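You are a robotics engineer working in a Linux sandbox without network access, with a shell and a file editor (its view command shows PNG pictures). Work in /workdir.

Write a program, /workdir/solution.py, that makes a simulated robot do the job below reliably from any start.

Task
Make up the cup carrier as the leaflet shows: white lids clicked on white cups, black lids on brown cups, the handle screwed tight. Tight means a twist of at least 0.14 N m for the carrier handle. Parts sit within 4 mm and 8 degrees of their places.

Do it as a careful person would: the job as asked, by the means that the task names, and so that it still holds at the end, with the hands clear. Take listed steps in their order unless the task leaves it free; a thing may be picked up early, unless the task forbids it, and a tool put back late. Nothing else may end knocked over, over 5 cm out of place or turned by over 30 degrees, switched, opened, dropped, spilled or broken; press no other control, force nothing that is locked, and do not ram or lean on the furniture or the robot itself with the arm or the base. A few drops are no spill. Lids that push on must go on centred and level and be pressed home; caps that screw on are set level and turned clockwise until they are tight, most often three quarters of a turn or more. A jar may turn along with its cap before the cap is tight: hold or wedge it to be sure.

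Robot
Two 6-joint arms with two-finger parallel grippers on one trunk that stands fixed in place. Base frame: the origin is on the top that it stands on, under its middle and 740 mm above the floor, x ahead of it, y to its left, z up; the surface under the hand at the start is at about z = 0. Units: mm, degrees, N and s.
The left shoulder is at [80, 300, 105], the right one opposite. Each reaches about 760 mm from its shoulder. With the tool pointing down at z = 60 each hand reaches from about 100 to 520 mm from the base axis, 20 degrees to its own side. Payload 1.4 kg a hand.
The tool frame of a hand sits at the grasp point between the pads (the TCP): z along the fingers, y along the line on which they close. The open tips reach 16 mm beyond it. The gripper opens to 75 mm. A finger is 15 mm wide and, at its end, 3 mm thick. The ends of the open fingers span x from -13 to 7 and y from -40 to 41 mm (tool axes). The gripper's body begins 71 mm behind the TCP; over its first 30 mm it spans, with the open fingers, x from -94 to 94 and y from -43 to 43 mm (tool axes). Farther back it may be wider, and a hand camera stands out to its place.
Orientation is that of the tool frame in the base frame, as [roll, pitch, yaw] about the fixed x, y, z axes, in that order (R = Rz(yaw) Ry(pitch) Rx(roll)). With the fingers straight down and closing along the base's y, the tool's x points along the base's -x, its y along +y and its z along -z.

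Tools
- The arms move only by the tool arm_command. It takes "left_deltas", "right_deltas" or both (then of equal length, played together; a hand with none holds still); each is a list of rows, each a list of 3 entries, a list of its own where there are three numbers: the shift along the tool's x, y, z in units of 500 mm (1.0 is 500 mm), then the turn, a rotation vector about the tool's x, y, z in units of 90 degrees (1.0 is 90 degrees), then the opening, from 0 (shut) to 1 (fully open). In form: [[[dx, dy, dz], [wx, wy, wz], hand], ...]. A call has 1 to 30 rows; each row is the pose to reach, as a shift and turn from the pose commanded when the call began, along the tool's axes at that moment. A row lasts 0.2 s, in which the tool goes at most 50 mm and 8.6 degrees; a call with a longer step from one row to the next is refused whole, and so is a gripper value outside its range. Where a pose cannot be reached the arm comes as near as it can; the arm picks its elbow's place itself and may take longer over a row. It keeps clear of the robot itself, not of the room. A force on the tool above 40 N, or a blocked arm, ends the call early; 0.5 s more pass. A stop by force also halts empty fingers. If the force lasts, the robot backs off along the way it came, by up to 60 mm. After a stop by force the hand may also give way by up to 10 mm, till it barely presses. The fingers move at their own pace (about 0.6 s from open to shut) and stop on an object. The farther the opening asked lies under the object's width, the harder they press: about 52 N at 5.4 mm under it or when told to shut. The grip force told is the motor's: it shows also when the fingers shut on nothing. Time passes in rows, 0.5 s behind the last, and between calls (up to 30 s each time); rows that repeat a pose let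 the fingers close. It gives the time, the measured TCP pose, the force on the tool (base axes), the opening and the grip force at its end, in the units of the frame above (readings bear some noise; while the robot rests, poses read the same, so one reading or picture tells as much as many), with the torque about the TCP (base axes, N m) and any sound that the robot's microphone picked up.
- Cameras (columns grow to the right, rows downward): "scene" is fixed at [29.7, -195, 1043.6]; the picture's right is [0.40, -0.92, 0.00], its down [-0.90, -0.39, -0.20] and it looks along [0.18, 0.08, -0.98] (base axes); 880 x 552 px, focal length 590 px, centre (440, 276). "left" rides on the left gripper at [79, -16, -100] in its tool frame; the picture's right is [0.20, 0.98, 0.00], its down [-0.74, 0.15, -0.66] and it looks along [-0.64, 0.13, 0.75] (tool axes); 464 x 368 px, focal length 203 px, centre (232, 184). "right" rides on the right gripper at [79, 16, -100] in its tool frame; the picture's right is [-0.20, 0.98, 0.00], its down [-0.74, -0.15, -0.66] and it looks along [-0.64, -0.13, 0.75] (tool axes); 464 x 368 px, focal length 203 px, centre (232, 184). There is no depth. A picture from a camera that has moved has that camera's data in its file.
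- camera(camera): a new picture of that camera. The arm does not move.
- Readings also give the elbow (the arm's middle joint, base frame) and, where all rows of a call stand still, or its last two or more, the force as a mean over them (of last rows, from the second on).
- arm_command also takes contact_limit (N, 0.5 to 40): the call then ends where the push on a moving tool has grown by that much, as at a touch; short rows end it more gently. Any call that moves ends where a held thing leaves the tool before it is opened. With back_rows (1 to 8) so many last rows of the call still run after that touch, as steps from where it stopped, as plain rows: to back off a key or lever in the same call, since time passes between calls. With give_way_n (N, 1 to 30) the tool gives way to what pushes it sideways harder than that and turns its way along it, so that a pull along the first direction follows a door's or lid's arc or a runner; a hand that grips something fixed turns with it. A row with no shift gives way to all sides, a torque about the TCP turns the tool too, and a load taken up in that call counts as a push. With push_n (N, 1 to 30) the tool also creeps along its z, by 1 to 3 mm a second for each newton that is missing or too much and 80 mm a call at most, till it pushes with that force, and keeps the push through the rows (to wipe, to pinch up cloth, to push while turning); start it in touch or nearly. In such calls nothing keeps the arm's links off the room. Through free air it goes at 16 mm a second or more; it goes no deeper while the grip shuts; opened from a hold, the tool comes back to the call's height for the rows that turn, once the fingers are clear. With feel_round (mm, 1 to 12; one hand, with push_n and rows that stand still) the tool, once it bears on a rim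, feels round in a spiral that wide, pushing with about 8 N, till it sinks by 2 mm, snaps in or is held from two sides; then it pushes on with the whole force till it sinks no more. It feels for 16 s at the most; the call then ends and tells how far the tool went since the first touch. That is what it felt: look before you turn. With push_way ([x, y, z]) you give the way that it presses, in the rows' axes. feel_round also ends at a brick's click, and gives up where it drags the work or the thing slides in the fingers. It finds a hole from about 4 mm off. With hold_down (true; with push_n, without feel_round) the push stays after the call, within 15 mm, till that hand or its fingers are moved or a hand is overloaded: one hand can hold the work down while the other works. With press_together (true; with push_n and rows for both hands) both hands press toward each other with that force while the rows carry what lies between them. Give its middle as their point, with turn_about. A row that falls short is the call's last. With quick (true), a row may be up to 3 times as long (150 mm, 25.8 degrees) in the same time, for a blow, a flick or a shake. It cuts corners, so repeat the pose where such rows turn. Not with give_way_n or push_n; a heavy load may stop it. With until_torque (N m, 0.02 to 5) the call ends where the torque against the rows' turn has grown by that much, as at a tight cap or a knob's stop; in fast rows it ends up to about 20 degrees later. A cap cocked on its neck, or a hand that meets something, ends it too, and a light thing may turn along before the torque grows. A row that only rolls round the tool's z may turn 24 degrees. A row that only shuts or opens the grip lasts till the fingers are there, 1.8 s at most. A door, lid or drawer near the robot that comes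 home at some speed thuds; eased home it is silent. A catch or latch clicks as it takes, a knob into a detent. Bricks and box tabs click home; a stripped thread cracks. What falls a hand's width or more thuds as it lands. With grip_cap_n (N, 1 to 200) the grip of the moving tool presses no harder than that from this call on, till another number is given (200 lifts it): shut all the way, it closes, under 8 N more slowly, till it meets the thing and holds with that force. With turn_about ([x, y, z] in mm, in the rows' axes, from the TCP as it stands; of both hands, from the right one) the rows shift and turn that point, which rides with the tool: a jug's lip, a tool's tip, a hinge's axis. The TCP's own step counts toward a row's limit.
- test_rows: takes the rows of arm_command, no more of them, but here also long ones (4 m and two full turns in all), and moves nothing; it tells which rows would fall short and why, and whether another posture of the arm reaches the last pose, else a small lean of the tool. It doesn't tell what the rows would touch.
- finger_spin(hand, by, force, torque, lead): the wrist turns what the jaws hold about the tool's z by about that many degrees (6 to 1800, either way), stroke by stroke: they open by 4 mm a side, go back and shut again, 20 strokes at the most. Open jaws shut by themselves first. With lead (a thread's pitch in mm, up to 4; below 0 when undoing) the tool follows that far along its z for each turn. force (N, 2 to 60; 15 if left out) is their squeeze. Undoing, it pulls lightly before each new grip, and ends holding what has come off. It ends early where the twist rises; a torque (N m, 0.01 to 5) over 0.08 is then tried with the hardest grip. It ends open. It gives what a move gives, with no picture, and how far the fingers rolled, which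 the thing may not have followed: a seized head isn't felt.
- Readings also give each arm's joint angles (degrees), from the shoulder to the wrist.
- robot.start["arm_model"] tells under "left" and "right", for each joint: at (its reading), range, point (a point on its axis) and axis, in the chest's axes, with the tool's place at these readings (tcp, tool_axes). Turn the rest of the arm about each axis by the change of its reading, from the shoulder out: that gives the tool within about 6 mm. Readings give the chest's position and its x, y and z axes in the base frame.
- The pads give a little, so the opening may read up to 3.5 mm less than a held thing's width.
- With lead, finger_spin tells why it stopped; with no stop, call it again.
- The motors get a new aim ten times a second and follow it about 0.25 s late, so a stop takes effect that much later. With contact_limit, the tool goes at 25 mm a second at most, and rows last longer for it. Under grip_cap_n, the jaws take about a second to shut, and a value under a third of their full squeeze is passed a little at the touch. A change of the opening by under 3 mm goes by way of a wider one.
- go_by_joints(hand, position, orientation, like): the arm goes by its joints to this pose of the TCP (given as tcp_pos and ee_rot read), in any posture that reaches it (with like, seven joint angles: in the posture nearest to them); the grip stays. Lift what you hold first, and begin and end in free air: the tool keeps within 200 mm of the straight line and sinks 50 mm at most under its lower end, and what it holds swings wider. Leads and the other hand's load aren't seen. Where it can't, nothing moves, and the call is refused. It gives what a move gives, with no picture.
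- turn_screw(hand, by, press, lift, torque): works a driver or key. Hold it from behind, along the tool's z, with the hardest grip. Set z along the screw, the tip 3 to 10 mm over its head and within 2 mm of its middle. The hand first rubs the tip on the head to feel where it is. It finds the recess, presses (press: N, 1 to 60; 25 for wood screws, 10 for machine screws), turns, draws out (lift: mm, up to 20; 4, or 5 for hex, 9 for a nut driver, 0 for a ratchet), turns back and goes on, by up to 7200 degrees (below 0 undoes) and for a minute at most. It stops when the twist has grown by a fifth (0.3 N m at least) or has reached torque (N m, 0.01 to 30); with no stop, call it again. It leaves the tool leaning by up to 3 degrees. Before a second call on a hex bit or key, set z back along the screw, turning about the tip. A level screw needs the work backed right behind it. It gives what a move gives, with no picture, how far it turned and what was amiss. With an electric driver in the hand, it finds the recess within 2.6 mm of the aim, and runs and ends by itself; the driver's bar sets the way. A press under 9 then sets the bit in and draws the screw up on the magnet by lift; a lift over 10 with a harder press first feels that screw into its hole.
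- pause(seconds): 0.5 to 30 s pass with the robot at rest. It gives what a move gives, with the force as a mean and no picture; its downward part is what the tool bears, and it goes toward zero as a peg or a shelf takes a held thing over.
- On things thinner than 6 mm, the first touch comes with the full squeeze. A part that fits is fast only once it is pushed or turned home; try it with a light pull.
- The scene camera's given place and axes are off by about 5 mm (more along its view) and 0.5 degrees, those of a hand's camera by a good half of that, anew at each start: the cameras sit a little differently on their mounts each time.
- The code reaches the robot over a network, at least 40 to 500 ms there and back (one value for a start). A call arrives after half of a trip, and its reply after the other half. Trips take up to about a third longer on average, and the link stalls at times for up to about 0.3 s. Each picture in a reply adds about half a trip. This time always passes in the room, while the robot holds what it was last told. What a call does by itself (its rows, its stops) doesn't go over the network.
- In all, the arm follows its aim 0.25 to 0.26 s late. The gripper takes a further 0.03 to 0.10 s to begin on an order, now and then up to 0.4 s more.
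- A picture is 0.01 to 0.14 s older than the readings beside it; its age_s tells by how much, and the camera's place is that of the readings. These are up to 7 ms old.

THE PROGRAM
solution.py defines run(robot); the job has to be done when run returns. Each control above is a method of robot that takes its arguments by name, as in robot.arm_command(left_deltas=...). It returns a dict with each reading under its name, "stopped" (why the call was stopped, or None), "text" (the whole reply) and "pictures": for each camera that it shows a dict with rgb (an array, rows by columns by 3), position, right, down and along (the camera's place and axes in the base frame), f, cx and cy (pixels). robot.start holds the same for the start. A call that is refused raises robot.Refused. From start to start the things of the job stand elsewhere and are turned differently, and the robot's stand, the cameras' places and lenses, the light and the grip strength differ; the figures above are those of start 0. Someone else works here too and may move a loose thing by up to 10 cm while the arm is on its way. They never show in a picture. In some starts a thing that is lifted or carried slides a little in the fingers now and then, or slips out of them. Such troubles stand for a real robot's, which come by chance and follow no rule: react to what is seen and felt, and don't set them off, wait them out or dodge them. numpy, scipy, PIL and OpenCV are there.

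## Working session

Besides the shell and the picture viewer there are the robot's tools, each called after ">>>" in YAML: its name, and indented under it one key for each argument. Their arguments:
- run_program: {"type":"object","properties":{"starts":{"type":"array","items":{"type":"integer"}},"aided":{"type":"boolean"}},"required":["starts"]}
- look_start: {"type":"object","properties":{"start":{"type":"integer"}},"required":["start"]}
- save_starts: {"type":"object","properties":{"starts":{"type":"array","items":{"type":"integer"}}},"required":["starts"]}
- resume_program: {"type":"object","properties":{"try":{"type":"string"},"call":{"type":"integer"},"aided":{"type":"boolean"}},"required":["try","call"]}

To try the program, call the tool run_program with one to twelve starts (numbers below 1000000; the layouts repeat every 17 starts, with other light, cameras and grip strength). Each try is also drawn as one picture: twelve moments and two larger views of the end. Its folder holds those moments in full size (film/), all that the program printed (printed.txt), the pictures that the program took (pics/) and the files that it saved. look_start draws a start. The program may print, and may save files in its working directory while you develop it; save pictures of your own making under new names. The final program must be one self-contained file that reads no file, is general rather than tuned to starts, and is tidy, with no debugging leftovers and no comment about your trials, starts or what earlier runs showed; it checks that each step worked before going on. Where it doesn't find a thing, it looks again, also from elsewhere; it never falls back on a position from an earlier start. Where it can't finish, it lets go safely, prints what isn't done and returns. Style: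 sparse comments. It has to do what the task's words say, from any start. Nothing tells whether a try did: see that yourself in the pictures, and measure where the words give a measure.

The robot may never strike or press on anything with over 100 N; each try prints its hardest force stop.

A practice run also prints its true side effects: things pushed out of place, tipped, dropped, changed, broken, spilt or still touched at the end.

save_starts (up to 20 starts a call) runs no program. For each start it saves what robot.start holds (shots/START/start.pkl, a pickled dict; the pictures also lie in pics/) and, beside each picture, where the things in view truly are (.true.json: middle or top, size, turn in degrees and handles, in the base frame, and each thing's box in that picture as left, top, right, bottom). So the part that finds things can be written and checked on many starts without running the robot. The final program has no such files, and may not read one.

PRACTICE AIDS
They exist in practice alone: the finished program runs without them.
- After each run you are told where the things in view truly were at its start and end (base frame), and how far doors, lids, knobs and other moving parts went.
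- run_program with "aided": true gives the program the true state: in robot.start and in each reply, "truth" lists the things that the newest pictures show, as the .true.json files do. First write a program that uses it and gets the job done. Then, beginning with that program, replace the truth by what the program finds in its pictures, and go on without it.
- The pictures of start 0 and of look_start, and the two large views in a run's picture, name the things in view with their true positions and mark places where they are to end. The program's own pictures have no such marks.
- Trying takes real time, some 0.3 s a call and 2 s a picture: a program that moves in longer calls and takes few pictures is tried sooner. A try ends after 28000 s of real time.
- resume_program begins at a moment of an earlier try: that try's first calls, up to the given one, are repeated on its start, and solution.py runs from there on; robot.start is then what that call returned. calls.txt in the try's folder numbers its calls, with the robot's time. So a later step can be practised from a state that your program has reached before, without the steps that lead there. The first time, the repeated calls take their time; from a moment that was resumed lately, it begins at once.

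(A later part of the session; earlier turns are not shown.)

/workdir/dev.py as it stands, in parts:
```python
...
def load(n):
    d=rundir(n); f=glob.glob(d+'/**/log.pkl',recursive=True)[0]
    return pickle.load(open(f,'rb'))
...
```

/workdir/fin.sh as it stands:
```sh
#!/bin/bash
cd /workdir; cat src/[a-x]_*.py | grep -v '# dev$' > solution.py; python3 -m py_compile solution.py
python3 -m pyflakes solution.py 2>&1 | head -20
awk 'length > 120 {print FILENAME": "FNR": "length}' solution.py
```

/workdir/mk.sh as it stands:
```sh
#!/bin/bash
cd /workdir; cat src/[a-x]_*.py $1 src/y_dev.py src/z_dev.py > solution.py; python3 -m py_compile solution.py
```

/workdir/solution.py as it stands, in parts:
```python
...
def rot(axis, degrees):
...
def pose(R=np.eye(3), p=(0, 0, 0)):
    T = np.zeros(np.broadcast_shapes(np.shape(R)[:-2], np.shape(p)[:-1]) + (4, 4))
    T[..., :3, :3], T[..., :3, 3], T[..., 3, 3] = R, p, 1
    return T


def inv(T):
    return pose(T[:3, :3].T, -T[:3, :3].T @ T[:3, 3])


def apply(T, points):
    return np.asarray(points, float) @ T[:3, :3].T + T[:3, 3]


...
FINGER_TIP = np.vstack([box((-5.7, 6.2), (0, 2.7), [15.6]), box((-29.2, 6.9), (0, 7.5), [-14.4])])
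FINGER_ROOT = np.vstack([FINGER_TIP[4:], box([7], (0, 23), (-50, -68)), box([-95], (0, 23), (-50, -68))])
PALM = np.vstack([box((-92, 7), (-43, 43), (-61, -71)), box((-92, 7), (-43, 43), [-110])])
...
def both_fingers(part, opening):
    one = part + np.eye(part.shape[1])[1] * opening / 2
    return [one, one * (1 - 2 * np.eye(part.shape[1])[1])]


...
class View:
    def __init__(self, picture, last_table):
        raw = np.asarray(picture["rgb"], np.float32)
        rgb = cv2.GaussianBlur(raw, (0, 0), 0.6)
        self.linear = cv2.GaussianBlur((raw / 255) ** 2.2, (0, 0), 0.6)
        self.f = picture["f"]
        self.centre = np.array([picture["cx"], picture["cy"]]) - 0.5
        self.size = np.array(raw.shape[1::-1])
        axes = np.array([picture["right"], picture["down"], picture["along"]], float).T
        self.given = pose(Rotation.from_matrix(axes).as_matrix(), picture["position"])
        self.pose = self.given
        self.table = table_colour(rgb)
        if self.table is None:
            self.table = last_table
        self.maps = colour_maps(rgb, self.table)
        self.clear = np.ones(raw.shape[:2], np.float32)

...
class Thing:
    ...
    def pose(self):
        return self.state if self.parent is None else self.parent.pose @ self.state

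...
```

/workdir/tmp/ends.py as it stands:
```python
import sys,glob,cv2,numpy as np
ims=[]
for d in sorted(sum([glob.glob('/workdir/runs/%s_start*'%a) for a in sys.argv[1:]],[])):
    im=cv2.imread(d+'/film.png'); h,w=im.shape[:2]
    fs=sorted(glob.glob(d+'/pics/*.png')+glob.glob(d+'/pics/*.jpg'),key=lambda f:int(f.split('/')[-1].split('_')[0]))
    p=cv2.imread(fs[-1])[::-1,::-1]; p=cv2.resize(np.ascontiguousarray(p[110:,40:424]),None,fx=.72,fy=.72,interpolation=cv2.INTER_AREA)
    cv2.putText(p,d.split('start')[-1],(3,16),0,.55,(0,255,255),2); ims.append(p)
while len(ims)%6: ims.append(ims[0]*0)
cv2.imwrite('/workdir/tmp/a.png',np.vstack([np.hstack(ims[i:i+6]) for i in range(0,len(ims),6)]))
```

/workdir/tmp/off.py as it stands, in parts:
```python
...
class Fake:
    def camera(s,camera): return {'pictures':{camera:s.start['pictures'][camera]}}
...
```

```bash
cd /workdir && python3 tmp/ends.py 037; cat runs/037_start31416/printed.txt; sed -n 1640,2148p solution.py
```

```text
Looking again: the right arm stopped: stopped in row 9 (right hand): the held thing left the tool; the commanded pose is now the measured one
Looking again: the right arm stopped: stopped in row 9 (right hand): the held thing left the tool; the commanded pose is now the measured one
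The carrier is made up.
        for point in points:
            views += self.circle_round(arm, point)
        for thing in doubtful:
            world.forget(thing)
        if points:
            Finder(world, views, doubtful).discover()

    def circle_round(self, arm, point):
        return [self.inspect(arm, point, turn, 10, max(90, 175 - point[2])) for turn in (-80, 0, 80)]

    def inspect(self, arm, point, turn=0.0, lean=10, distance=90):
        """Looks at a point from near by, turned by about so much from the arm's own direction."""
        turns, leans, back, rolled = np.array(list(
            itertools.product(range(-120, 121, 15), range(-10, 51, 10), (0, 25, 60), (0, 1)))).T
        R = rot("z", heading(point - arm.chain.foot) + turns * (1 - rolled)) @ rot("y", 180 - leans) \
            @ rot("z", -turns * rolled)
        tools = pose(R, point - R @ (10, 0, distance) - back[:, None] * R[:, :, 2])
        cost = 0.1 * (abs(turns - turn) + abs(leans - lean)) + 0.04 * back + rolled
        score = arm.rate(tools, arm.gap, lift=-18) - cost
        best = arm.choose(tools, score)
        if np.isfinite(score[best]):
            arm.travel(arm.chain.solve(tools[best]))
        return self.world.look(arm.side)

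    def calibrate(self, arm):
        if not arm.calibrated:
            for turn, lean, distance in ((90, 10, 120), (45, 30, 70), (0, 0, 80), (-45, 30, 110), (-90, 10, 80)):
                self.inspect(arm, self.carrier.middle, turn * arm.chain.signs[0], lean, distance)
            arm.calibrated = True

    def sight(self, arm, thing=None):
        """Looks from the hand; what it holds and what it makes for must be as expected."""
        checked = [t for t in (arm.held, thing) if t]
        self.world.look(arm.side, checked)
        for t in self.world.things:
            gone = t.verdict == "gone" or (t is arm.held and t.credit < -1)
            doubted = t.credit < -1 or (t in checked and t.verdict == "missed")
            if gone or (doubted and self.alarms.count(t.shape) < 3):
                self.alarms.append(t.shape)
                if t.parent is None and t.shape is not CARRIER:
                    self.world.lose(t)
                raise Setback(f"a {t.shape.name} is not where it was")

    def pick(self, plan):
        if self.take_hold(plan):
            plan.arm.glide(shifted(plan.arm.pose, HOVER * UP))
            self.sight(plan.arm)

    def take_hold(self, plan):
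        """Grasps a thing, unless a closer look shows that the plan doesn't suit."""
        arm, thing, grip = plan.arm, plan.thing, plan.grip
        colour, planned = self.world.colour(thing), plan.grasp(0)
        self.calibrate(arm)
        arm.opening = grip.opening
        arm.travel(arm.chain.solve(plan.grasp(HOVER)))
        for height in (28, 6, 0):
            self.sight(arm, thing)
            room = arm.clearance(arm.chain.solve(plan.grasp(0)), grip.opening, (thing, TABLE))[0]
            if self.world.colour(thing) != colour or room < 0 or norm(turn_of(inv(planned) @ plan.grasp(0))) > 10:
                arm.glide(shifted(arm.pose, (28 - height) * UP))
                return False
            if height:
                arm.glide(plan.grasp(height))
        arm.settle(plan.grasp(0))
        self.close_on(arm, thing, grip)
        return True

    def close_on(self, arm, thing, grip):
        arm.grip(0, grip.force)
        if not arm.feels(grip.width):
            arm.grip(OPEN)
            if thing.parent is None:
                self.world.lose(thing)
            raise Setback(f"the fingers missed the {thing.shape.name}")
        across = arm.pose[:3, 1]
        centred = shifted(thing.pose, across * (across @ (arm.pose[:3, 3] - thing.middle)))
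        self.world.put(thing, centred, arm, (1, 0.5, 1, 1.5, 2, 1.5))
        arm.held, arm.hold = thing, grip

    def bring(self, plan, last):
        """Takes the held thing to just over its place, correcting by sight on the way down."""
        arm, place = plan.arm, plan.place
        arm.travel(arm.chain.solve(plan.tool(place.lift)))
        for height in (0.7 * place.lift, last + 4):
            self.sight(arm, place.base)
            arm.glide(plan.tool(height))
        self.sight(arm, place.base)
        arm.settle(plan.tool(last), plan.thing.state[:3, 3])

    def release(self, arm, base):
        thing = arm.held
        arm.ease()
        arm.grip(arm.gap + 6, 5)
        arm.grip(arm.hold.width + 14)
        if base:
            self.world.put(thing, thing.pose, base, (1, 1, 1, 1.5, 1.5, 1.5))
        else:
            self.world.put(thing, settled(thing), None, (4, 4, 0.15, 0.15, 0.15, 5))
        arm.held = None
        arm.rise(35)
        self.sight(arm, thing)

    def set_down(self, plan):
        if not plan.arm.held:
            self.pick(plan)
        if plan.arm.held:
            self.bring(plan, 3)
            plan.arm.glide(plan.tool(-0.5), free=False)
            self.release(plan.arm, plan.place.base)

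    def hold_over_table(self, arm):
        """Takes the held thing over a clear spot; returns the tool pose that has the fingertips just off the table."""
        spots = np.array([*itertools.islice(self.free_spots(arm, arm.held), 6), arm.pose[:3, 3] * [1, 1, 0]])
        tools = leaning(heading((spots - arm.chain.foot).T), np.clip(arm.lean, 10, 40), (0, 0, 20), spots)
        height = 125 if arm.held.shape is HANDLE else 80
        score = arm.rate(tools, OPEN, (TABLE,), height) - np.abs(arm.chain.solve(tools)[:, 0]) / 20
        tool = tools[arm.choose(tools, score)]
        arm.travel(arm.chain.solve(shifted(tool, height * UP)))
        return tool

    def lower_by_feel(self, arm, tool):
        """Lowers the held thing until it touches, however it lies in the fingers, and lets it go."""
        arm.glide(tool, 5, free=False, contact_limit=4)
        arm.grip(OPEN, 10)
        self.world.put(arm.held, settled(arm.held), None, FAR_OFF)
        self.world.lose(arm.held)
        arm.held = None
        arm.rise(120)

    def free_spots(self, arm, thing):
        """Clear spots on the table for a thing, well apart, those in easy reach first."""
        spots = np.c_[grid(20), np.full(len(grid(20)), 10)]
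        with self.world.without(thing):
            room = np.minimum(self.world.room(spots), self.world.inside_table(spots[:, :2]) - 30)
        cost = 0.3 * norm(spots - thing.middle) - 3 * np.minimum(room, 110)
        cost += sum(np.abs(norm(spots - a.chain.foot) - 350) for a in (arm, self.main)) / 2
        cost[(room < 65) | (norm(spots - arm.chain.foot) > 520)] = np.inf
        while np.isfinite(cost.min()):
            yield spots[cost.argmin()] * [1, 1, 0]
            cost[norm(spots - spots[cost.argmin()]) < 70] = np.inf

    def ways_to_leave(self, thing, spot):
        """Ways to let a thing go at a spot, each with the pose in which it will then rest."""
        shape, out = thing.shape, heading(spot - self.main.chain.foot)
        if shape is not HANDLE or thing.lean < 45:
            yield Place(None, spot), pose(p=spot)
        if thing.lean < 45:
            return
        if shape.name == "lid":
            # The wrist can turn an upturned lid only part of the way over; it tips the rest as it is let go.
            for lean, side in itertools.product((56, 66), (1, -1)):
                yield Place(None, spot + (146 - lean) * UP, 10, SPINS @ pose(rot("y", side * lean))), pose(p=spot)
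            T = resting(shape, 180, 0)
            yield Place(None, spot + T[:3, 3], turns=SPINS @ pose(T[:3, :3])), shifted(T, spot)
            return
        for turn, side in itertools.product((90, -90, 60, -60, 120, -120, 180), (1,) if shape is HANDLE else (1, -1)):
            R = rot("z", out + turn + 90 - 90 * side) @ rot("y", side * 83)
            if shape is HANDLE:
                lying = resting(shape, 88, heading(thing.pose[:, 2]) + 90)[:3, 2]
                R = rot("z", out + turn - heading(lying)) @ aligning(thing.pose[:3, 2], lying) @ thing.pose[:3, :3]
            at = spot - R[:, 2] * [1, 1, 0] * shape.points[:, 2].max() / 2
            place = Place(None, at - (shape.points @ R[2]).min() * UP, turns=pose(R[None]))
            yield place, shifted(resting(shape, angle_between(R[:, 2], UP), out + turn + 90), at)

    def relay(self, arm, thing, goal=None):
        """Moves a thing to a clear spot from which the main arm can take it to its goal."""
        options = list(takes(arm, thing))
        for spot in itertools.islice(self.free_spots(arm, thing), 5 if options else 0):
            found = []
            for place, rests in self.ways_to_leave(thing, spot):
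                first = Plan(arm, thing, place, options=options)
                second = first and goal and Plan(self.main, thing, goal, rests)
                if first and (second or not goal):
                    first.score += second.score if goal else 0
                    found.append(first)
            if found:
                self.set_down(best_of(found))
                return True
        return False

    def ways_out(self, arm, thing):
        """Shifts over the table that leave a thing freer or in easier reach, the best first."""
        points = apply(thing.pose, thing.shape.body)
        ways = np.vstack([0 * UP] + [circle(length, n=24) for length in (40, 60, 80)])
        swept = points + (ways[:, None] * np.array([[0.25], [0.5], [0.75], [1.25], [1]]))[:, :, None]
        room = np.array([t.distance(swept).min(-1) for t in self.world.things + self.world.fixed if t is not thing]
                        + [self.world.inside_table(swept[..., :2]).min(-1)])
        free = (room.min(-1) >= np.minimum(room[:, :1, 0] - 0.5, 12)).all(0)
        worth = 0.3 * np.minimum(room[..., -1].min(0), 45) - 0.03 * norm(ways)
        worth -= np.maximum(np.abs(norm(thing.middle + ways - arm.chain.foot) - 380) - 160, 0)
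        return [ways[k] for k in np.argsort(-worth) if free[k] and worth[k] > worth[0]]

    def shove(self, arm, thing):
        """Pushes what can't be grasped where it lies with the shut fingertips; a far lid is hooked over its edge."""
        points = apply(thing.pose, thing.shape.body)
        out = thing.middle - arm.chain.foot
        far = thing.shape.name == "lid" and norm(out) > 560
        leans, rolls = np.array(list(
            itertools.product(range(40, 80, 3) if far else range(-20, 45, 8), range(-105, 106, 15)))).T
        R = rot("z", heading(out)) @ rot("y", 180 - leans) @ rot("z", rolls)
        tips = np.vstack(both_fingers(FINGER_TIP[:4], 0)) @ np.swapaxes(R, 1, 2)
        height = points[:, 2].max() if far else points[:, 2].min() + np.ptp(points[:, 2]) / 3 + 2
        central = pose(R, np.r_[thing.middle[:2], height] - tips[range(len(R)), tips[..., 2].argmin(1)])
        hooks = ((31, 26, 0) if thing.lean < 90 else [0]) if far else [None]
        for hook, way in itertools.product(hooks, self.ways_out(arm, thing)):
            behind = ((thing.middle - points) @ unit(way)).max() + 12
            tools = shifted(central, -(hook if far else behind) * unit(way))
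            stroke = way + 8 * unit(way) * (not far)
            score = arm.rate(tools, 0, (thing,), 30) - np.abs(leans) / 3
            with self.world.without(thing):
                score += sum(arm.rate(shifted(tools, share * stroke), 0, lift=30) for share in (0.5, 1))
            best = arm.choose(tools, score)
            if np.isfinite(score[best]):
                touch = shifted(tools[best], -thing.middle)
                self.calibrate(arm)
                arm.grip(0, 15)
                arm.travel(arm.chain.solve(shifted(touch, thing.middle + 30 * UP)))
                for above in (12, 4):
                    self.sight(arm, thing)
                    arm.settle(shifted(touch, thing.middle + above * UP), within=1.5)
                for share in (0, 1):
                    arm.glide(shifted(touch, thing.middle - 2 * UP + share * stroke), 5, free=False, push=1.5 * far)
                self.world.put(thing, shifted(settled(thing), way), None, (12, 12, 0.15, 0.15, 0.15, 15))
                arm.rise(40 if far else 70)
                arm.grip(OPEN)
                self.sight(arm, thing)
                return True
        return False


# ---------------------------------------------------------------- the job

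LID_SEAT = CUP_HEIGHT - 5
THREAD_START = STUD_TOP - 6
TIGHT = 0.22
MAX_STEPS = 150
MAX_SETBACKS = 18


class Job(Worker):
    def __init__(self, robot):
        super().__init__(robot)
        self.cleared = []
        self.snug = False
        self.twists = []

    def places(self):
        """Each place to fill, in the leaflet's order, with the kind and colour of part that belongs there."""
        wells = [(Place(self.carrier, at + CARRIER_FLOOR * UP, 45), "cup", colour)
                 for at, colour in sorted(WELLS, key=lambda well: well[1] != "white")]
        rims = [(Place(self.occupant(place), LID_SEAT * UP, 40), "lid", "white" if colour == "white" else "black")
                for place, _, colour in wells]
        return wells + rims + [(Place(self.carrier, THREAD_START * UP, 36), "handle", "brown")]

    def occupant(self, place):
        return next((t for t in self.world.things if place.base and t.parent is place.base
                     and norm(t.state[:2, 3] - place.spot[:2]) < 15), None)

    def open_places(self):
        return [entry for entry in self.places() if not getattr(self.occupant(entry[0]), "fitted", False)]

    def stray(self):
        """The topmost loose thing that lies on the carrier."""
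        return max((t for t in self.world.things if t.parent is None and t.shape not in (CARRIER, BLOCK)
                    and self.carrier.distance(np.r_[t.middle[:2], 10]) < 0), key=lambda t: t.middle[2], default=None)

    def adopt(self):
        """Looks closely at loose parts that are found sitting in their places."""
        for k in range(len(self.places())):
            place, name, colour = self.places()[k]
            within = 4 if name == "lid" else 9
            for thing in self.parts(name, colour):
                if place.base and thing.parent is None and thing.lean < 10 and norm(thing.at - place.at) < within:
                    self.world.put(thing, thing.pose, place.base, (2, 2, 4, 2, 2, 2))
                    self.circle_round(self.main, thing.middle)
                    if name == "cup":
                        self.confirm(self.main, thing, place)

    def parts(self, name, colour):
        return [t for t in self.world.things if (t.shape.name, self.world.colour(t)) == (name, colour) and not t.fitted]

    def confirm(self, arm, thing, place):
        """Counts a part as fitted if it is seen level and in its place."""
        within = 3.3 if thing.shape is CUP else 1.2
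        for turn in (None, 0, 50, -50):
            if turn is not None:
                self.inspect(arm, thing.middle, turn)
            if thing.verdict == "seen" and thing.lean < 1.6 * within and norm(thing.at - place.at) < within:
                thing.fitted = True
                break
        return thing.fitted

    def step(self):
        """Picks up or fits the next part, or moves something so that it can be fitted."""
        place, name, colour = self.open_places()[0]
        there = self.occupant(place)
        if there and name == "handle":
            return self.tighten(self.main, there)
        there = self.stray() or there
        parts = [t for t in self.parts(name, colour) if there in (None, t)]
        if not parts and not there:
            raise Stuck(f"a {name} is missing")
        for arm in sorted((self.main, self.helper), key=lambda a: not a.held):
            self.make_room_for(arm)
            plan = best_of(Plan(arm, t, place) for t in parts if arm.held in (None, t) and not self.covering(t))
            if plan and arm.held:
                return {"cup": self.seat_cup, "lid": self.click_lid, "handle": self.set_handle}[name](plan)
            if plan and name == "lid" and plan.thing.parent is place.base:
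                return self.take_hold(plan) and self.press_home(plan)
            if plan:
                return self.pick(plan)
            if arm.held or there:
                if self.relay(arm, arm.held or there):
                    return None
            elif any(self.make_way(arm, t, place) for t in parts):
                return None
        raise Stuck(f"there is no way to take the {name}")

    def covering(self, thing):
        """What lies on a thing."""
        above = apply(thing.pose, thing.shape.points[::2]) + 5 * UP
        return [t for t in self.world.things if t is not thing and t.parent is None and thing.parent is None
                and t.lean > 10 and t.middle[2] > thing.middle[2] and t.distance(above).min() < 2]

    def make_way(self, arm, thing, place):
        """Brings a part within reach, or else clears away what is in the way."""
        if self.covering(thing):
            return any(self.clear_away(arm, t) for t in self.covering(thing))
        if self.relay(arm, thing, place):
            return True
        near = sorted((t for t in self.world.things if t is not thing and not t.fitted
                       and t.shape not in (CARRIER, BLOCK) and self.cleared.count(t) < 2
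                       and min(norm((t.middle - at)[:2]) for at in (thing.middle, place.at)) < 150),
                      key=lambda t: norm(t.at - thing.at) - 2 * t.middle[2])
        for other in near:
            with self.world.without(other):
                helps = Plan(arm, thing, place)
            if helps and self.clear_away(arm, other):
                return True
        if thing.lean > 10 and thing not in self.cleared and self.clear_away(arm, thing):
            return True
        return self.shove(arm, thing) or any(self.clear_away(arm, t) for t in near if t not in self.cleared)

    def clear_away(self, arm, thing):
        self.cleared.append(thing)
        goal = self.places()[-1][0] if thing.shape is HANDLE else Place(self.carrier, 90 * UP, 10)
        return self.relay(arm, thing, goal) or (thing.lean > 10 and self.relay(arm, thing))

    def seat_cup(self, plan):
        self.set_down(plan)
        self.check(plan)

    def click_lid(self, plan):
        self.bring(plan, 7)
        self.press_home(plan)

    def press_home(self, plan):
        arm, lid = plan.arm, plan.thing
        arm.heard = ""
        for push in (0, 4, 8, 13):
            if arm.glide(plan.tool(0), 4, free=False, push=push) or (push and arm.heard):
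                break
        lid.fitted = ("snap" in arm.heard or "click" in arm.heard) and norm(lid.at - plan.place.at) < 8
        self.release(arm, plan.place.base)
        self.check(plan)

    def check(self, plan):
        if not plan.thing.fitted and not self.confirm(plan.arm, plan.thing, plan.place):
            self.world.lose(plan.thing)
            raise Setback(f"the {plan.thing.shape.name} does not sit right")

    def set_handle(self, plan):
        arm, handle = plan.arm, plan.thing
        self.bring(plan, 8)
        for aside in [0 * UP, 0 * UP, *circle(1.8, n=6)]:
            arm.settle(shifted(plan.tool(8), aside), handle.state[:3, 3], 0.6)
            arm.glide(shifted(plan.tool(-1), aside), 4, free=False)
            self.sight(arm, self.carrier)
            if (handle.at - plan.place.at)[2] < 2.5 and norm((handle.at - plan.place.at)[:2]) < 3:
                self.twists = []
                return self.stroke(arm, handle, 4)
            arm.glide(plan.tool(11))
        raise Setback("the handle does not go onto its stud")

    def stroke(self, arm, handle, push):
        """Turns the held handle clockwise as far as the wrist goes, pressing the carrier down to keep it in place."""
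        start, axis = arm.pose, self.carrier.at
        angles = np.linspace(0, 180, 28)
        end = angles[arm.farthest(about(axis, rot("z", -angles)) @ start, (handle, self.carrier), 1.6 * push)]
        arm.follow([arm.q], free=False, push=push)
        angle = twist = 0
        while angle < end and twist < TIGHT:
            snug = twist > 0.06 or (self.snug and angle < 15)
            angle = min(end, angle + (3 if snug else 14))
            if arm.glide(about(axis, rot("z", -angle)) @ start, 20, free=False, push=1.6 * push if snug else push):
                break
            self.twists.append(arm.torque[2])
            idle = np.percentile(self.twists, 40) if len(self.twists) > 12 else 0.08
            twist = arm.twist(1 if arm.torque[2] - idle < 0.06 else 4) - idle
        self.snug = twist > 0.05
        arm.ease()
        arm.grip(OPEN)
        arm.held = None
        upright = pose(rot("z", heading(handle.pose[:, 0])), axis + (THREAD_START - 1.5) * UP)
        self.world.put(handle, upright, self.carrier, (0.3, 0.3, 1.2, 0.5, 0.5, 6))
        self.world.belief.loosen(self.carrier, (1, 1, 0, 0, 0, 3))
        if twist >= TIGHT:
            handle.fitted = True
            arm.rise(30)
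        self.sight(arm, handle)

    def tighten(self, arm, handle):
        """Takes a new grip on the handle, as far anticlockwise as the wrist goes, and turns it on."""
        self.make_room_for(arm)
        facing = heading(self.carrier.at - arm.chain.foot)
        first = facing + 135 - (facing + 135 - heading(handle.pose[:, 0])) % 90
        options = []
        for lean in range(0, 46, 5):
            score = arm.rate(leaning(first - np.arange(0, 300, 10), lean, BAR_PAD, handle.middle), OPEN, (handle,))
            for k in (0, 9):
                length = np.argmin(np.r_[np.isfinite(score[k:k + 19]), False])
                options.append((length - abs(lean - 10) / 10, first - 10 * k, lean))
        length, azimuth, lean = max(options)
        if length < 2:
            raise Setback("the handle cannot be turned from here")
        if norm(apply(arm.pose, BAR_PAD) - handle.middle) < 15:
            now = facing + wrap(heading(arm.pose[:, 1]) - 90 - facing), arm.lean
            path = arm.chain.solve(leaning(*np.linspace(now, (azimuth, lean), 30).T, BAR_PAD, handle.middle))
            if arm.chain.slack(path).min() < 0 or arm.clearance(path, OPEN, (handle,)).min() < 2:
                arm.rise(30)
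                return self.rest(arm)
            arm.follow(path)
        else:
            arm.opening = OPEN
            arm.travel(arm.chain.solve(leaning(azimuth, lean, BAR_PAD, handle.middle)) - [0, 9, 0, 0, 0, 0])
            self.sight(arm, handle)
            arm.follow([arm.chain.solve(leaning(azimuth, lean, BAR_PAD, handle.middle))], 12)
        self.sight(arm, handle)
        azimuth += wrap(heading(handle.pose[:, 0]) - azimuth, 90)
        arm.settle(leaning(azimuth, lean, BAR_PAD, np.r_[self.carrier.at[:2], handle.middle[2]]))
        width = 20 if abs(wrap(heading(handle.pose[:, 0]) - azimuth, 180)) < 45 else 56
        self.close_on(arm, handle, Grip(inv(handle.pose) @ arm.pose, width, 200))
        return self.stroke(arm, handle, 10)

    def recover(self):
        """Frees the hands and finds out how things stand."""
        self.world.searching = True
        for arm in self.world.arms.values():
            if arm.held:
                arm.grip(0, arm.hold.force)
                if not arm.feels(arm.hold.width):
                    self.world.lose(arm.held)
                    arm.held = None
                    arm.grip(OPEN, 10)
            with suppress(Setback):
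                for _ in range(4):
                    if arm.clearance(arm.q)[0] < 20 and arm.pose[2, 3] < 190:
                        arm.rise(40)
            if arm.held and arm.held.verdict in ("missed", "gone"):
                tool = self.hold_over_table(arm)
                self.world.look(arm.side, [arm.held])
                if arm.held.verdict != "seen":
                    self.lower_by_feel(arm, tool)
        self.take_stock()
        self.adopt()

    def do(self):
        setbacks, troubled = 0, True
        for _ in range(MAX_STEPS):
            try:
                if not self.ready:
                    self.get_ready()
                if troubled:
                    self.recover()
                    troubled = False
                if not self.open_places():
                    self.rest(self.main, -heading(self.carrier.at - self.main.chain.foot) * self.main.chain.signs[0])
                    return self.sight(self.main, self.carrier)
                self.step()
            except (Setback, self.world.robot.Refused) as setback:
                print("Looking again:", setback)
                setbacks, troubled = setbacks + (4 if isinstance(setback, Stuck) else 1), True
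                if setbacks > MAX_SETBACKS:
                    break
        return None

    def withdraw(self):
        """Puts down what is still held and takes the hands clear."""
        for arm in (self.main, self.helper):
            with suppress(Setback, self.world.robot.Refused):
                if arm.held:
                    self.relay(arm, arm.held)
            with suppress(Setback, self.world.robot.Refused):
                if arm.held:
                    self.lower_by_feel(arm, self.hold_over_table(arm))
            with suppress(Setback, self.world.robot.Refused):
                self.rest(arm)

    def left_over(self):
        if not self.world.all(CARRIER):
            return ["everything, as the carrier was not found"]
        return [f"{colour} {name}" for _, name, colour in self.open_places()]


def run(robot):
    job = Job(robot)
    job.do()
    job.withdraw()
    print("Not done: " + ", ".join(job.left_over()) if job.left_over() else "The carrier is made up.")
```

View /workdir/tmp/a.png

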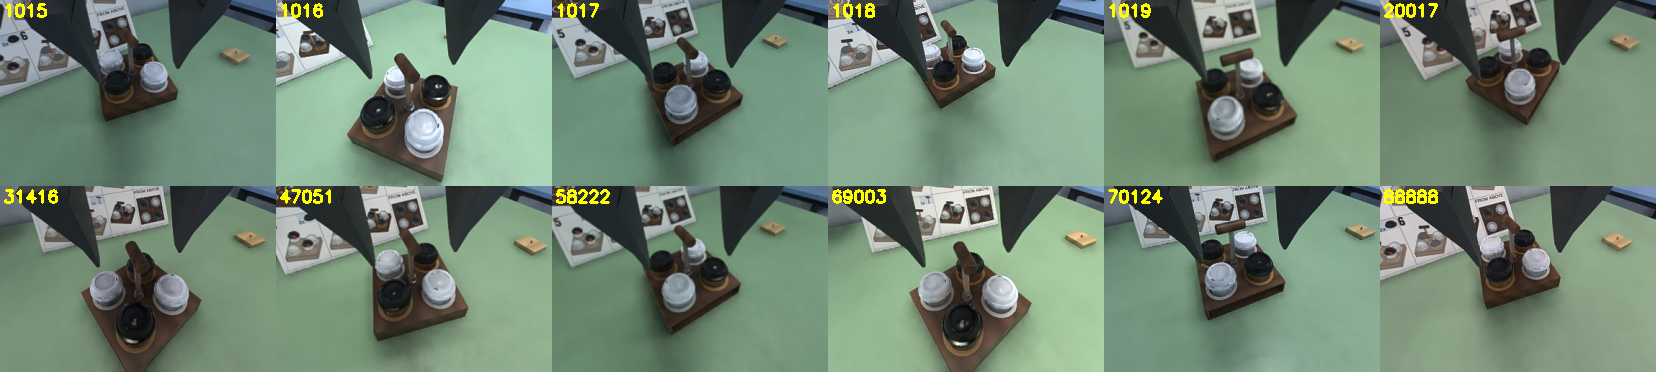

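```bash
cd /workdir && cp solution.py old/final_037.py && cat > tmp/m3.py <<'E'
import json,numpy as np,sys,glob,cv2
sys.path.insert(0,'/workdir')
from solution import *
cam=pose(rot("z",90+11.72)@rot("x",-41.08),[78.8,16.4,-100])
rows=[]
for run in sys.argv[1:]:
    fs=sorted(glob.glob('runs/%s/pics/*.png'%run),key=lambda f:int(f.split('/')[-1].split('_')[0]))
    ks=[k for k,f in enumerate(fs) if 'scene' in f and k>12 and not any('scene' in g for g in fs[k-10:k])]
    for k in ks:
        ims=[]
        for f in fs[k-3:k+1]:
            im=cv2.imread(f); c=json.load(open(f[:-3]+'json')); txt=run[9:]+' '+f.split('/')[-1][:3]
            if 'scene' in f: im=cv2.resize(im[120:520,220:724],(464,368))
            else:
                T=pose(np.array([c['right'],c['down'],c['along']]).T,c['position'])@inv(cam)
                pts=apply(T,np.vstack(both_fingers(FINGER_TIP,75)+both_fingers(FINGER_ROOT,75)+[PALM]))
                txt+=' %s'%pts[pts[:,2].argmin()].round().astype(int); im=np.ascontiguousarray(im[::-1,::-1])
            cv2.putText(im,txt,(3,24),0,.75,(0,255,255),2); ims.append(cv2.resize(im,None,fx=.55,fy=.55,interpolation=cv2.INTER_AREA))
        rows.append(np.hstack(ims))
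cv2.imwrite('tmp/a.png',np.vstack(rows))
E
python3 tmp/m3.py 037_start1019 037_start47051 037_start70124 036_start1004 036_start1012 037_start31416
```

```text
(no output)
```

View /workdir/tmp/a.png

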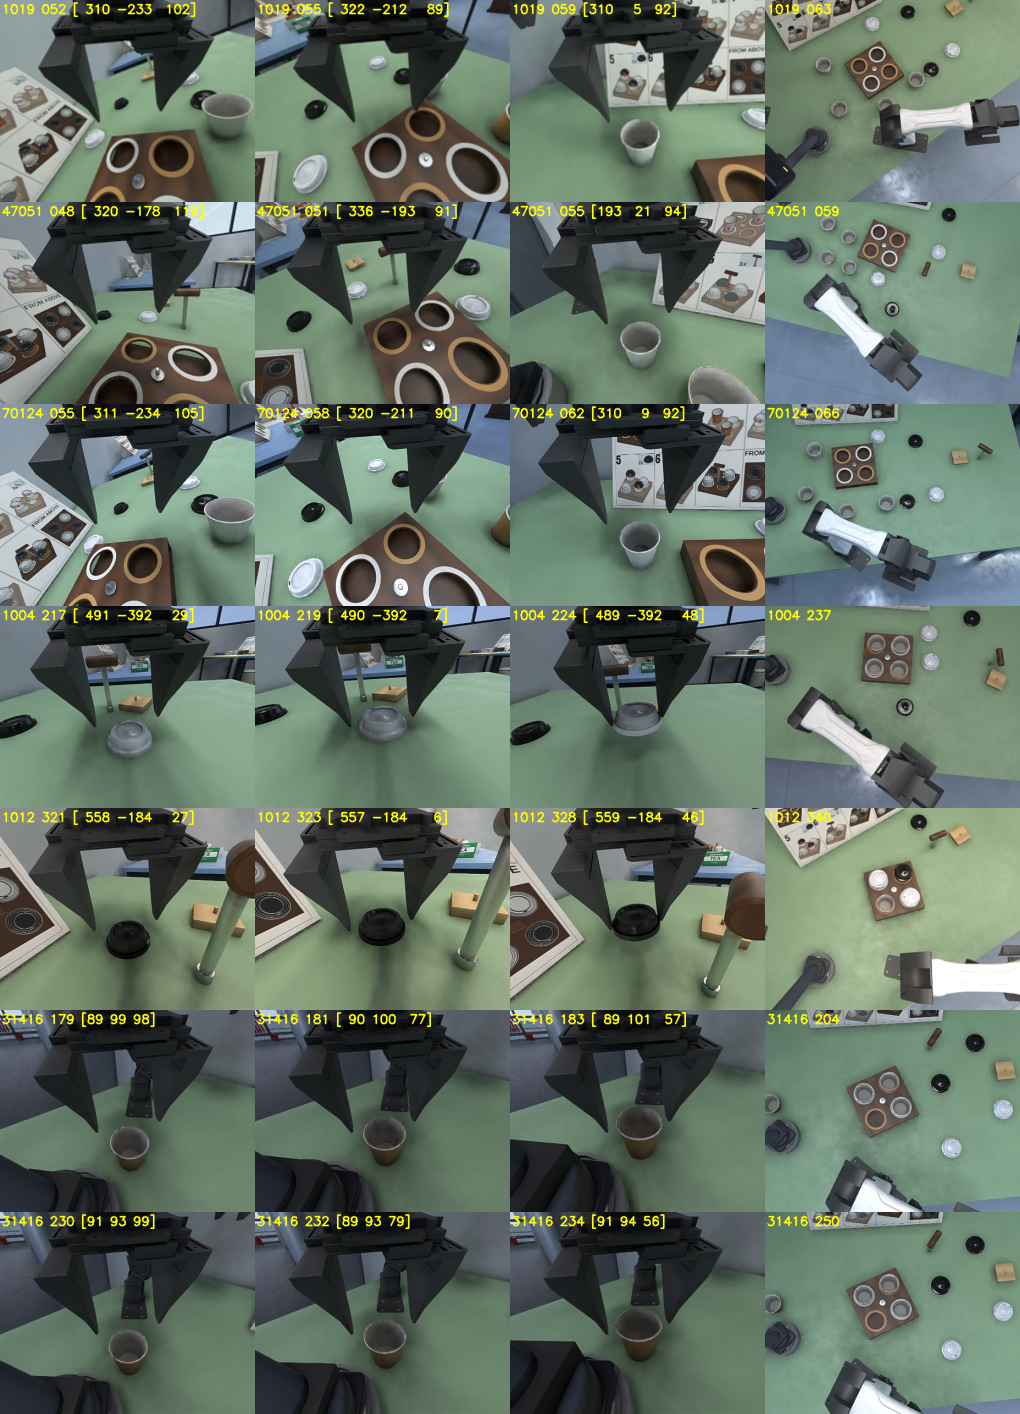

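```bash
cd /workdir && ls runs/037_start31416/pics | grep png | sed -n 50,100p | tr '\n' ' '; echo; awk '$1>=170 && $1<=300 {printf "%s:%s:%s ", $1,$2,substr($4,1,4)}' runs/037_start31416/calls.txt; echo; cat src/y_dev.py | head -120; cat cl.py nt.sh
```

```text
209_right.png 211_right.png 213_right.png 216_right.png 218_right.png 220_right.png 222_right.png 230_right.png 232_right.png 234_right.png 250_scene.png 252_right.png 254_right.png 256_right.png 258_right.png 260_right.png 263_right.png 265_right.png 271_right.png 273_right.png 276_right.png 282_right.png 288_right.png 290_right.png 292_right.png 301_right.png 307_right.png 309_right.png 311_right.png 316_right.png 320_right.png 323_right.png 325_right.png 335_right.png 342_right.png 345_right.png 347_right.png 352_right.png 355_right.png 357_right.png 359_right.png 372_right.png 376_right.png 378_right.png 380_right.png 386_right.png 390_right.png 392_right.png 394_right.png 402_right.png 409_right.png 
170:302.3:test 171:308.6:arm_ 172:314.4:arm_ 173:314.6:came 174:315.2:test 175:315.3:test 176:316.2:go_b 177:319.1:arm_ 178:319.2:came 179:322.6:arm_ 180:322.8:came 181:327.6:arm_ 182:327.8:came 183:331.4:arm_ 184:331.5:came 185:334.3:arm_ 186:334.4:came 187:338.1:arm_ 188:338.3:came 189:343.4:arm_ 190:343.6:came 191:348.1:arm_ 192:348.3:test 193:348.5:test 194:352.6:arm_ 195:357.7:arm_ 196:362.2:arm_ 197:362.3:came 198:364.4:arm_ 199:364.5:came 200:366.5:arm_ 201:366.7:came 202:368.3:arm_ 203:371.0:arm_ 204:372.1:arm_ 205:375.1:arm_ 206:376.2:arm_ 207:377.3:arm_ 208:378.8:arm_ 209:381.0:arm_ 210:383.3:arm_ 211:383.5:test 212:384.4:go_b 213:390.6:arm_ 214:396.3:arm_ 215:396.4:came 216:399.9:arm_ 217:400.0:came 218:403.4:arm_ 219:403.6:came 220:408.4:arm_ 221:408.6:came 222:412.1:arm_ 223:412.2:came 224:414.9:arm_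 225:415.0:came 226:418.7:arm_ 227:418.9:came 228:424.0:arm_ 229:424.1:came 230:426.3:test 231:426.5:test 232:431.9:arm_ 233:436.2:arm_ 234:438.3:arm_ 235:438.4:came 236:440.6:arm_ 237:440.8:came 238:443.0:arm_ 239:443.1:came 240:445.0:arm_ 241:446.4:arm_ 242:449.1:arm_ 243:450.2:arm_ 244:452.6:arm_ 245:452.8:came 246:453.4:test 247:457.0:arm_ 248:463.3:arm_ 249:466.2:arm_ 250:466.3:came 251:468.2:arm_ 252:468.4:came 253:470.5:arm_ 254:470.7:came 255:472.4:arm_ 256:473.9:arm_ 257:475.4:arm_ 258:476.9:arm_ 259:478.3:arm_ 260:479.6:arm_ 261:480.9:arm_ 262:482.9:arm_ 263:483.1:came 264:486.0:arm_ 265:492.2:arm_ 266:494.3:arm_ 267:496.1:arm_ 268:496.3:came 269:498.4:arm_ 270:498.6:came 271:500.6:arm_ 272:500.8:came 273:502.5:arm_ 274:504.4:arm_ 275:505.5:arm_ 276:507.9:arm_ 277:508.1:came 278:510.1:arm_ 279:514.4:arm_ 280:516.0:arm_ 281:516.2:came 282:518.4:arm_ 283:518.5:came 284:520.6:arm_ 285:520.8:came 286:522.6:arm_ 287:524.0:arm_ 288:525.5:arm_ 289:527.4:arm_ 290:528.8:arm_ 291:530.3:arm_ 292:531.6:arm_ 293:532.8:arm_ 294:534.9:arm_ 295:535.1:came 296:535.7:test 297:536.0:test 298:536.2:test 299:538.2:arm_ 300:543.7:arm_ 


VERBOSE = False
SAVE = True
def extra(reply):
    for k, v in reply.items():
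        if k in ('t', 'text', 'truth', 'pictures') or k.startswith('chest') or 'allow a turn' in k: continue
        if k.split('_', 1)[-1] in ('tcp_pos', 'ee_rot', 'force', 'mean force', 'torque', 'opening', 'grasp_force', 'joint angles', 'elbow'): continue
        if v: note('  !!', k, ':', v)
def overlay(world, view, k=2):
    im = cv2.resize(view.rgb.astype(np.uint8), None, fx=k, fy=k, interpolation=cv2.INTER_CUBIC)
    for t in world.things + getattr(view, 'also', []):
        pts = world.visible(view, t)[0]
        col = {'seen': (255, 0, 255), 'hidden': (0, 120, 255)}.get(t.verdict, (255, 0, 0))
        for u in view.project(apply(t.pose, pts))[::2]:
            x, y = np.round((u + .5) * k - 1).astype(int); im[y:y+2, x:x+2] = col
    return im
def draw(world, view):
    if SAVE:
        view.n = getattr(view, 'n', LOG[-1][0])
        cv2.imwrite('ov%04d.jpg' % view.n, overlay(world, view, 2 if view.size[0] < 500 else 1)[..., ::-1], [cv2.IMWRITE_JPEG_QUALITY, 92])
def truth(world, *things):
    tr = next((o['truth'] for _, n, _, o in LOG[::-1] if o.get('truth') and n == 'camera'), None)
    car = next((t for _, n, _, o in LOG[::-1] for t in (o.get('truth') or []) if t['name'] == 'cup carrier'), None)
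    if not tr or not car: return
    off = np.r_[np.array(car['centre'][:2]) - world.all(CARRIER)[0].at[:2], 0]
    for th in things:
        c = apply(th.pose, [0, 0, {'handle': 55, 'cup': 28.5, 'lid': 8.5}.get(th.shape.name, 10)]) + off
        t = min(tr, key=lambda x: norm(np.array(x['centre']) - c) + 999 * (th.shape.name not in x['name']))
        note('   truth', t['name'], t['centre'], 'mine-true', c - t['centre'], {k: v for k, v in t.items() if k not in ('name', 'centre', 'size', 'box', 'boxes')})
def snap(job, tag):
    names = {id(v): k for k, v in globals().items() if isinstance(v, Shape) or (isinstance(v, type) and v.__module__ == Shape.__module__)}
    names[id(job.world.robot)] = 'robot'
    class P(_pk.Pickler):
        def persistent_id(s, o): return names.get(id(o))
    if SAVE: P(open('%s%04d.pkl' % (tag, LOG[-1][0]), 'wb')).dump(job)
exec(open('/workdir/dev.py').read())
r=sys.argv[1].split('_'); L=load(int(r[0]) if len(r)==1 else r); lo,hi=int(sys.argv[2]),int(sys.argv[3])
for n,name,kw,o in L:
    if name in('arm_command','go_by_joints','pause') and lo<=n<=hi:
        s='left' if 'left_deltas' in kw or kw.get('hand')=='left' else 'right'
        d=kw.get(s+'_deltas',[[0,0,0]])
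        print(n,s[0],name[:3],len(d),round(d[-1][2]*75,1),{k:v for k,v in kw.items() if 'deltas' not in k} if name=='arm_command' else '',o['t'],o[s+'_tcp_pos'],'gap',o[s+'_opening'],o[s+'_grasp_force'],'F',o.get(s+'_mean force',o[s+'_force']),o[s+'_torque'][2],o.get('heard') or '',(o['stopped'] or '')[:60])
#!/bin/bash
# nt.sh RUN START [pattern]
f=$(printf "/workdir/runs/%03d_start%s/notes.txt" $1 $2); echo "== $1 $2"; grep -E "${3:-PICK|SETBACK|forget|DRAG|REPLAN|ACCID|LANDED|!! (stopped :|.*reach|heard : [^s])|stud|refused}" $f | cut -c1-${W:-170}
```

```bash
cd /workdir && ./mk.sh
```

```text
(no output)
```

>>> run_program:
  starts: [31416]
  aided: true

```text
start 31416: the program ran to its end; ended at 936 s after 534 calls; force stops 0; side effects: none; picture: runs/038_start31416/film.png
truly, at the start (base frame, mm): cup carrier middle [268.0, -162.0, 24.0], turned 64.0 degrees; tasting cup middle [112.0, -67.0, 29.0], turned -27.0 degrees; tasting cup middle [50.0, 89.0, 29.0], turned 94.0 degrees; tasting cup middle [428.0, -91.0, 29.0], turned 165.0 degrees; tasting cup middle [348.0, -16.0, 29.0], turned -47.0 degrees; sip lid middle [484.0, -459.0, 9.0], turned 70.0 degrees; sip lid middle [428.0, -264.0, 9.0], turned -9.0 degrees; sip lid middle [292.0, -407.0, 9.0], turned -21.0 degrees; sip lid middle [602.0, -269.0, 9.0], turned 57.0 degrees; carrier handle middle [497.0, -168.0, 55.0], turned 6.0 degrees; peg block middle [583.0, -392.0, 13.0], turned -45.0 degrees; leaflet middle [522.0, 77.0, 133.0], turned -47.0 degrees
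truly, at the end (base frame, mm): cup carrier middle [271.0, -156.0, 24.0], turned 59.0 degrees; tasting cup middle [257.0, -99.0, 35.0], turned -14.0 degrees; tasting cup middle [284.0, -213.0, 35.0], turned 160.0 degrees; tasting cup middle [327.0, -142.0, 35.0], turned -82.0 degrees; sip lid middle [284.0, -213.0, 67.0], turned 106.0 degrees; sip lid middle [327.0, -142.0, 67.0], turned 34.0 degrees; sip lid middle [257.0, -99.0, 67.0], turned 22.0 degrees; sip lid middle [214.0, -170.0, 67.0], turned 57.0 degrees; carrier handle middle [271.0, -156.0, 94.0], turned 40.0 degrees; leaflet middle [522.0, 77.0, 133.0], turned -47.0 degrees; peg block middle [583.0, -392.0, 13.0], turned -45.0 degrees
The carrier is made up.
cpu 55
```

```bash
cd /workdir && cat > solution.py <<'E'
import numpy as np
from scipy.spatial.transform import Rotation
def show(r):
    print(r['t'], r['right_tcp_pos'], r['right_ee_rot'], 'gap', r['right_opening'], r['right_grasp_force'], r['right_force'], (r.get('stopped') or '')[:70])
def cup(r):
    for t in r.get('truth') or []:
        if 'tasting' in t['name'] and t['centre'][1] > 30: print('   ', {k: v for k, v in t.items() if 'box' not in k})
def run(robot):
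    r = robot.start; show(r); print(r['right_joint angles'])
    cup(robot.camera(camera='right'))
    R = Rotation.from_euler('xyz', r['right_ee_rot'], degrees=True).as_matrix()
    for k in range(3):
        r = robot.arm_command(right_deltas=[[(R.T @ [0, 0, z] / 500).tolist(), [0, 0, 0], 0] for z in (3, 8, 14, 18, 20, 20)]); show(r)
        cup(robot.camera(camera='right'))
E
./nt.sh 38 31416 | head -20; grep -n "PICK" runs/038_start31416/notes.txt | head -5
```

```text
== 38 31416
[30] PICK right cup white [111.3 -65.5   0. ] 0.08 w 54.0 lean 10.06 -6.76
[75] PICK right cup white [427.1 -89.9  -0. ] 0.08 w 54.0 lean 15.07 -7.3
[110] PICK right cup tan [347.7 -14.9  -0. ] 0.1 w 54.0 lean 15.08 -7.11
[138] PICK right cup tan [49.7 91.  -0. ] 0.04 w 54.0 lean 10.01 -13.65
[175] PICK right lid white [ 291.1 -406.5   -0.1] 0.02 w 60 lean 14.98 -7.1
[208] PICK right lid white [ 483.2 -458.9    0.1] 0.07 w 60 lean 14.93 -7.64
[237] PICK right lid black [ 427.7 -262.7   -0.2] 0.06 w 60 lean 9.95 -7.95
[269] PICK right lid black [ 601.3 -268.2   -0.1] 0.04 w 60 lean 29.98 -8.68
[303] PICK right handle brown [ 496.7 -166.6   -0.1] 0.05 w 20 lean 30.05 -7.31
[337]   on stud [-0.1  0.  -0.3] 0.1 [0.3 0.7 0.8]
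14:[30] PICK right cup white [111.3 -65.5   0. ] 0.08 w 54.0 lean 10.06 -6.76
19:[75] PICK right cup white [427.1 -89.9  -0. ] 0.08 w 54.0 lean 15.07 -7.3
26:[110] PICK right cup tan [347.7 -14.9  -0. ] 0.1 w 54.0 lean 15.08 -7.11
31:[138] PICK right cup tan [49.7 91.  -0. ] 0.04 w 54.0 lean 10.01 -13.65
40:[175] PICK right lid white [ 291.1 -406.5   -0.1] 0.02 w 60 lean 14.98 -7.1
```

>>> resume_program:
  try: "037_start31416"
  call: 204
  aided: true

```text
start 31416: the program ran to its end; ended at 379 s after 7 calls; force stops 0; side effects: none; picture: runs/039_start31416/film.png
truly, at the start (base frame, mm): cup carrier middle [268.0, -162.0, 24.0], turned 64.0 degrees; tasting cup middle [112.0, -67.0, 29.0], turned -27.0 degrees; tasting cup middle [50.0, 89.0, 29.0], turned 94.0 degrees; tasting cup middle [428.0, -91.0, 29.0], turned 165.0 degrees; tasting cup middle [348.0, -16.0, 29.0], turned -47.0 degrees; sip lid middle [484.0, -459.0, 9.0], turned 70.0 degrees; sip lid middle [428.0, -264.0, 9.0], turned -9.0 degrees; sip lid middle [292.0, -407.0, 9.0], turned -21.0 degrees; sip lid middle [602.0, -269.0, 9.0], turned 57.0 degrees; carrier handle middle [497.0, -168.0, 55.0], turned 6.0 degrees; peg block middle [583.0, -392.0, 13.0], turned -45.0 degrees; leaflet middle [522.0, 77.0, 133.0], turned -47.0 degrees
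truly, at the end (base frame, mm): cup carrier middle [268.0, -162.0, 24.0], turned 64.0 degrees; tasting cup middle [285.0, -217.0, 35.0], turned -45.0 degrees; tasting cup middle [58.0, 84.0, 29.0], turned 92.0 degrees; tasting cup middle [248.0, -107.0, 35.0], turned -170.0 degrees; tasting cup middle [321.0, -143.0, 35.0], turned -70.0 degrees; sip lid middle [484.0, -459.0, 9.0], turned 70.0 degrees; sip lid middle [428.0, -264.0, 9.0], turned -9.0 degrees; sip lid middle [292.0, -407.0, 9.0], turned -21.0 degrees; sip lid middle [602.0, -269.0, 9.0], turned 57.0 degrees; carrier handle middle [497.0, -168.0, 55.0], turned 6.0 degrees; leaflet middle [522.0, 77.0, 133.0], turned -47.0 degrees
372.1 [50.5, 85.1, 65.8] [179.2, 11.5, -77.3] gap 50.9 2.6 [-0.4, -0.7, 0.9] 
[91.4, 24.9, 0.0, 86.7, 57.2, 87.0, -11.2]
    {'name': 'tasting cup', 'centre': [50.0, 85.0, 29.0], 'size': [54.0, 54.0, 57.0], 'yaw': 95.0, 'tilt': 0, 'foot_top_z': [0.0, 58.0]}
374.1 [52.1, 82.6, 77.6] [179.0, 10.7, -77.5] gap 50.9 3.1 [0.5, -0.3, -0.8] 
    {'name': 'tasting cup', 'centre': [51.0, 82.0, 40.0], 'size': [54.0, 54.0, 57.0], 'yaw': 95.0, 'tilt': 1, 'foot_top_z': [11.0, 69.0]}
376.3 [52.6, 82.8, 96.3] [178.9, 10.5, -77.5] gap 50.9 2.8 [-0.2, -0.3, -0.8] 
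    {'name': 'tasting cup', 'centre': [52.0, 83.0, 59.0], 'size': [54.0, 54.0, 57.0], 'yaw': 95.0, 'tilt': 1, 'foot_top_z': [30.0, 88.0]}
378.8 [53.0, 83.0, 118.2] [178.9, 10.7, -77.3] gap 35.3 0.0 [0.4, -0.2, -0.1] stopped in row 6 (right hand): the held thing left the tool; the comma
    {'name': 'tasting cup', 'centre': [58.0, 84.0, 29.0], 'size': [54.0, 54.0, 57.0], 'yaw': 92.0, 'tilt': 0, 'foot_top_z': [0.0, 57.0]}
```

```bash
cd /workdir && ./fin.sh >/dev/null 2>&1; cmp solution.py old/final_037.py && echo restored; python3 - <<'E'
import glob,cv2,numpy as np
fs=sorted(f for f in glob.glob('/workdir/runs/039_start31416/pics/*right.png'))
print(fs)
cv2.imwrite('/workdir/tmp/a.png',np.hstack([cv2.resize(cv2.imread(f)[::-1,::-1],None,fx=.7,fy=.7) for f in fs[-4:]]))
E
```

```text
restored
['/workdir/runs/039_start31416/pics/240_right.png', '/workdir/runs/039_start31416/pics/242_right.png', '/workdir/runs/039_start31416/pics/244_right.png', '/workdir/runs/039_start31416/pics/246_right.png']
```

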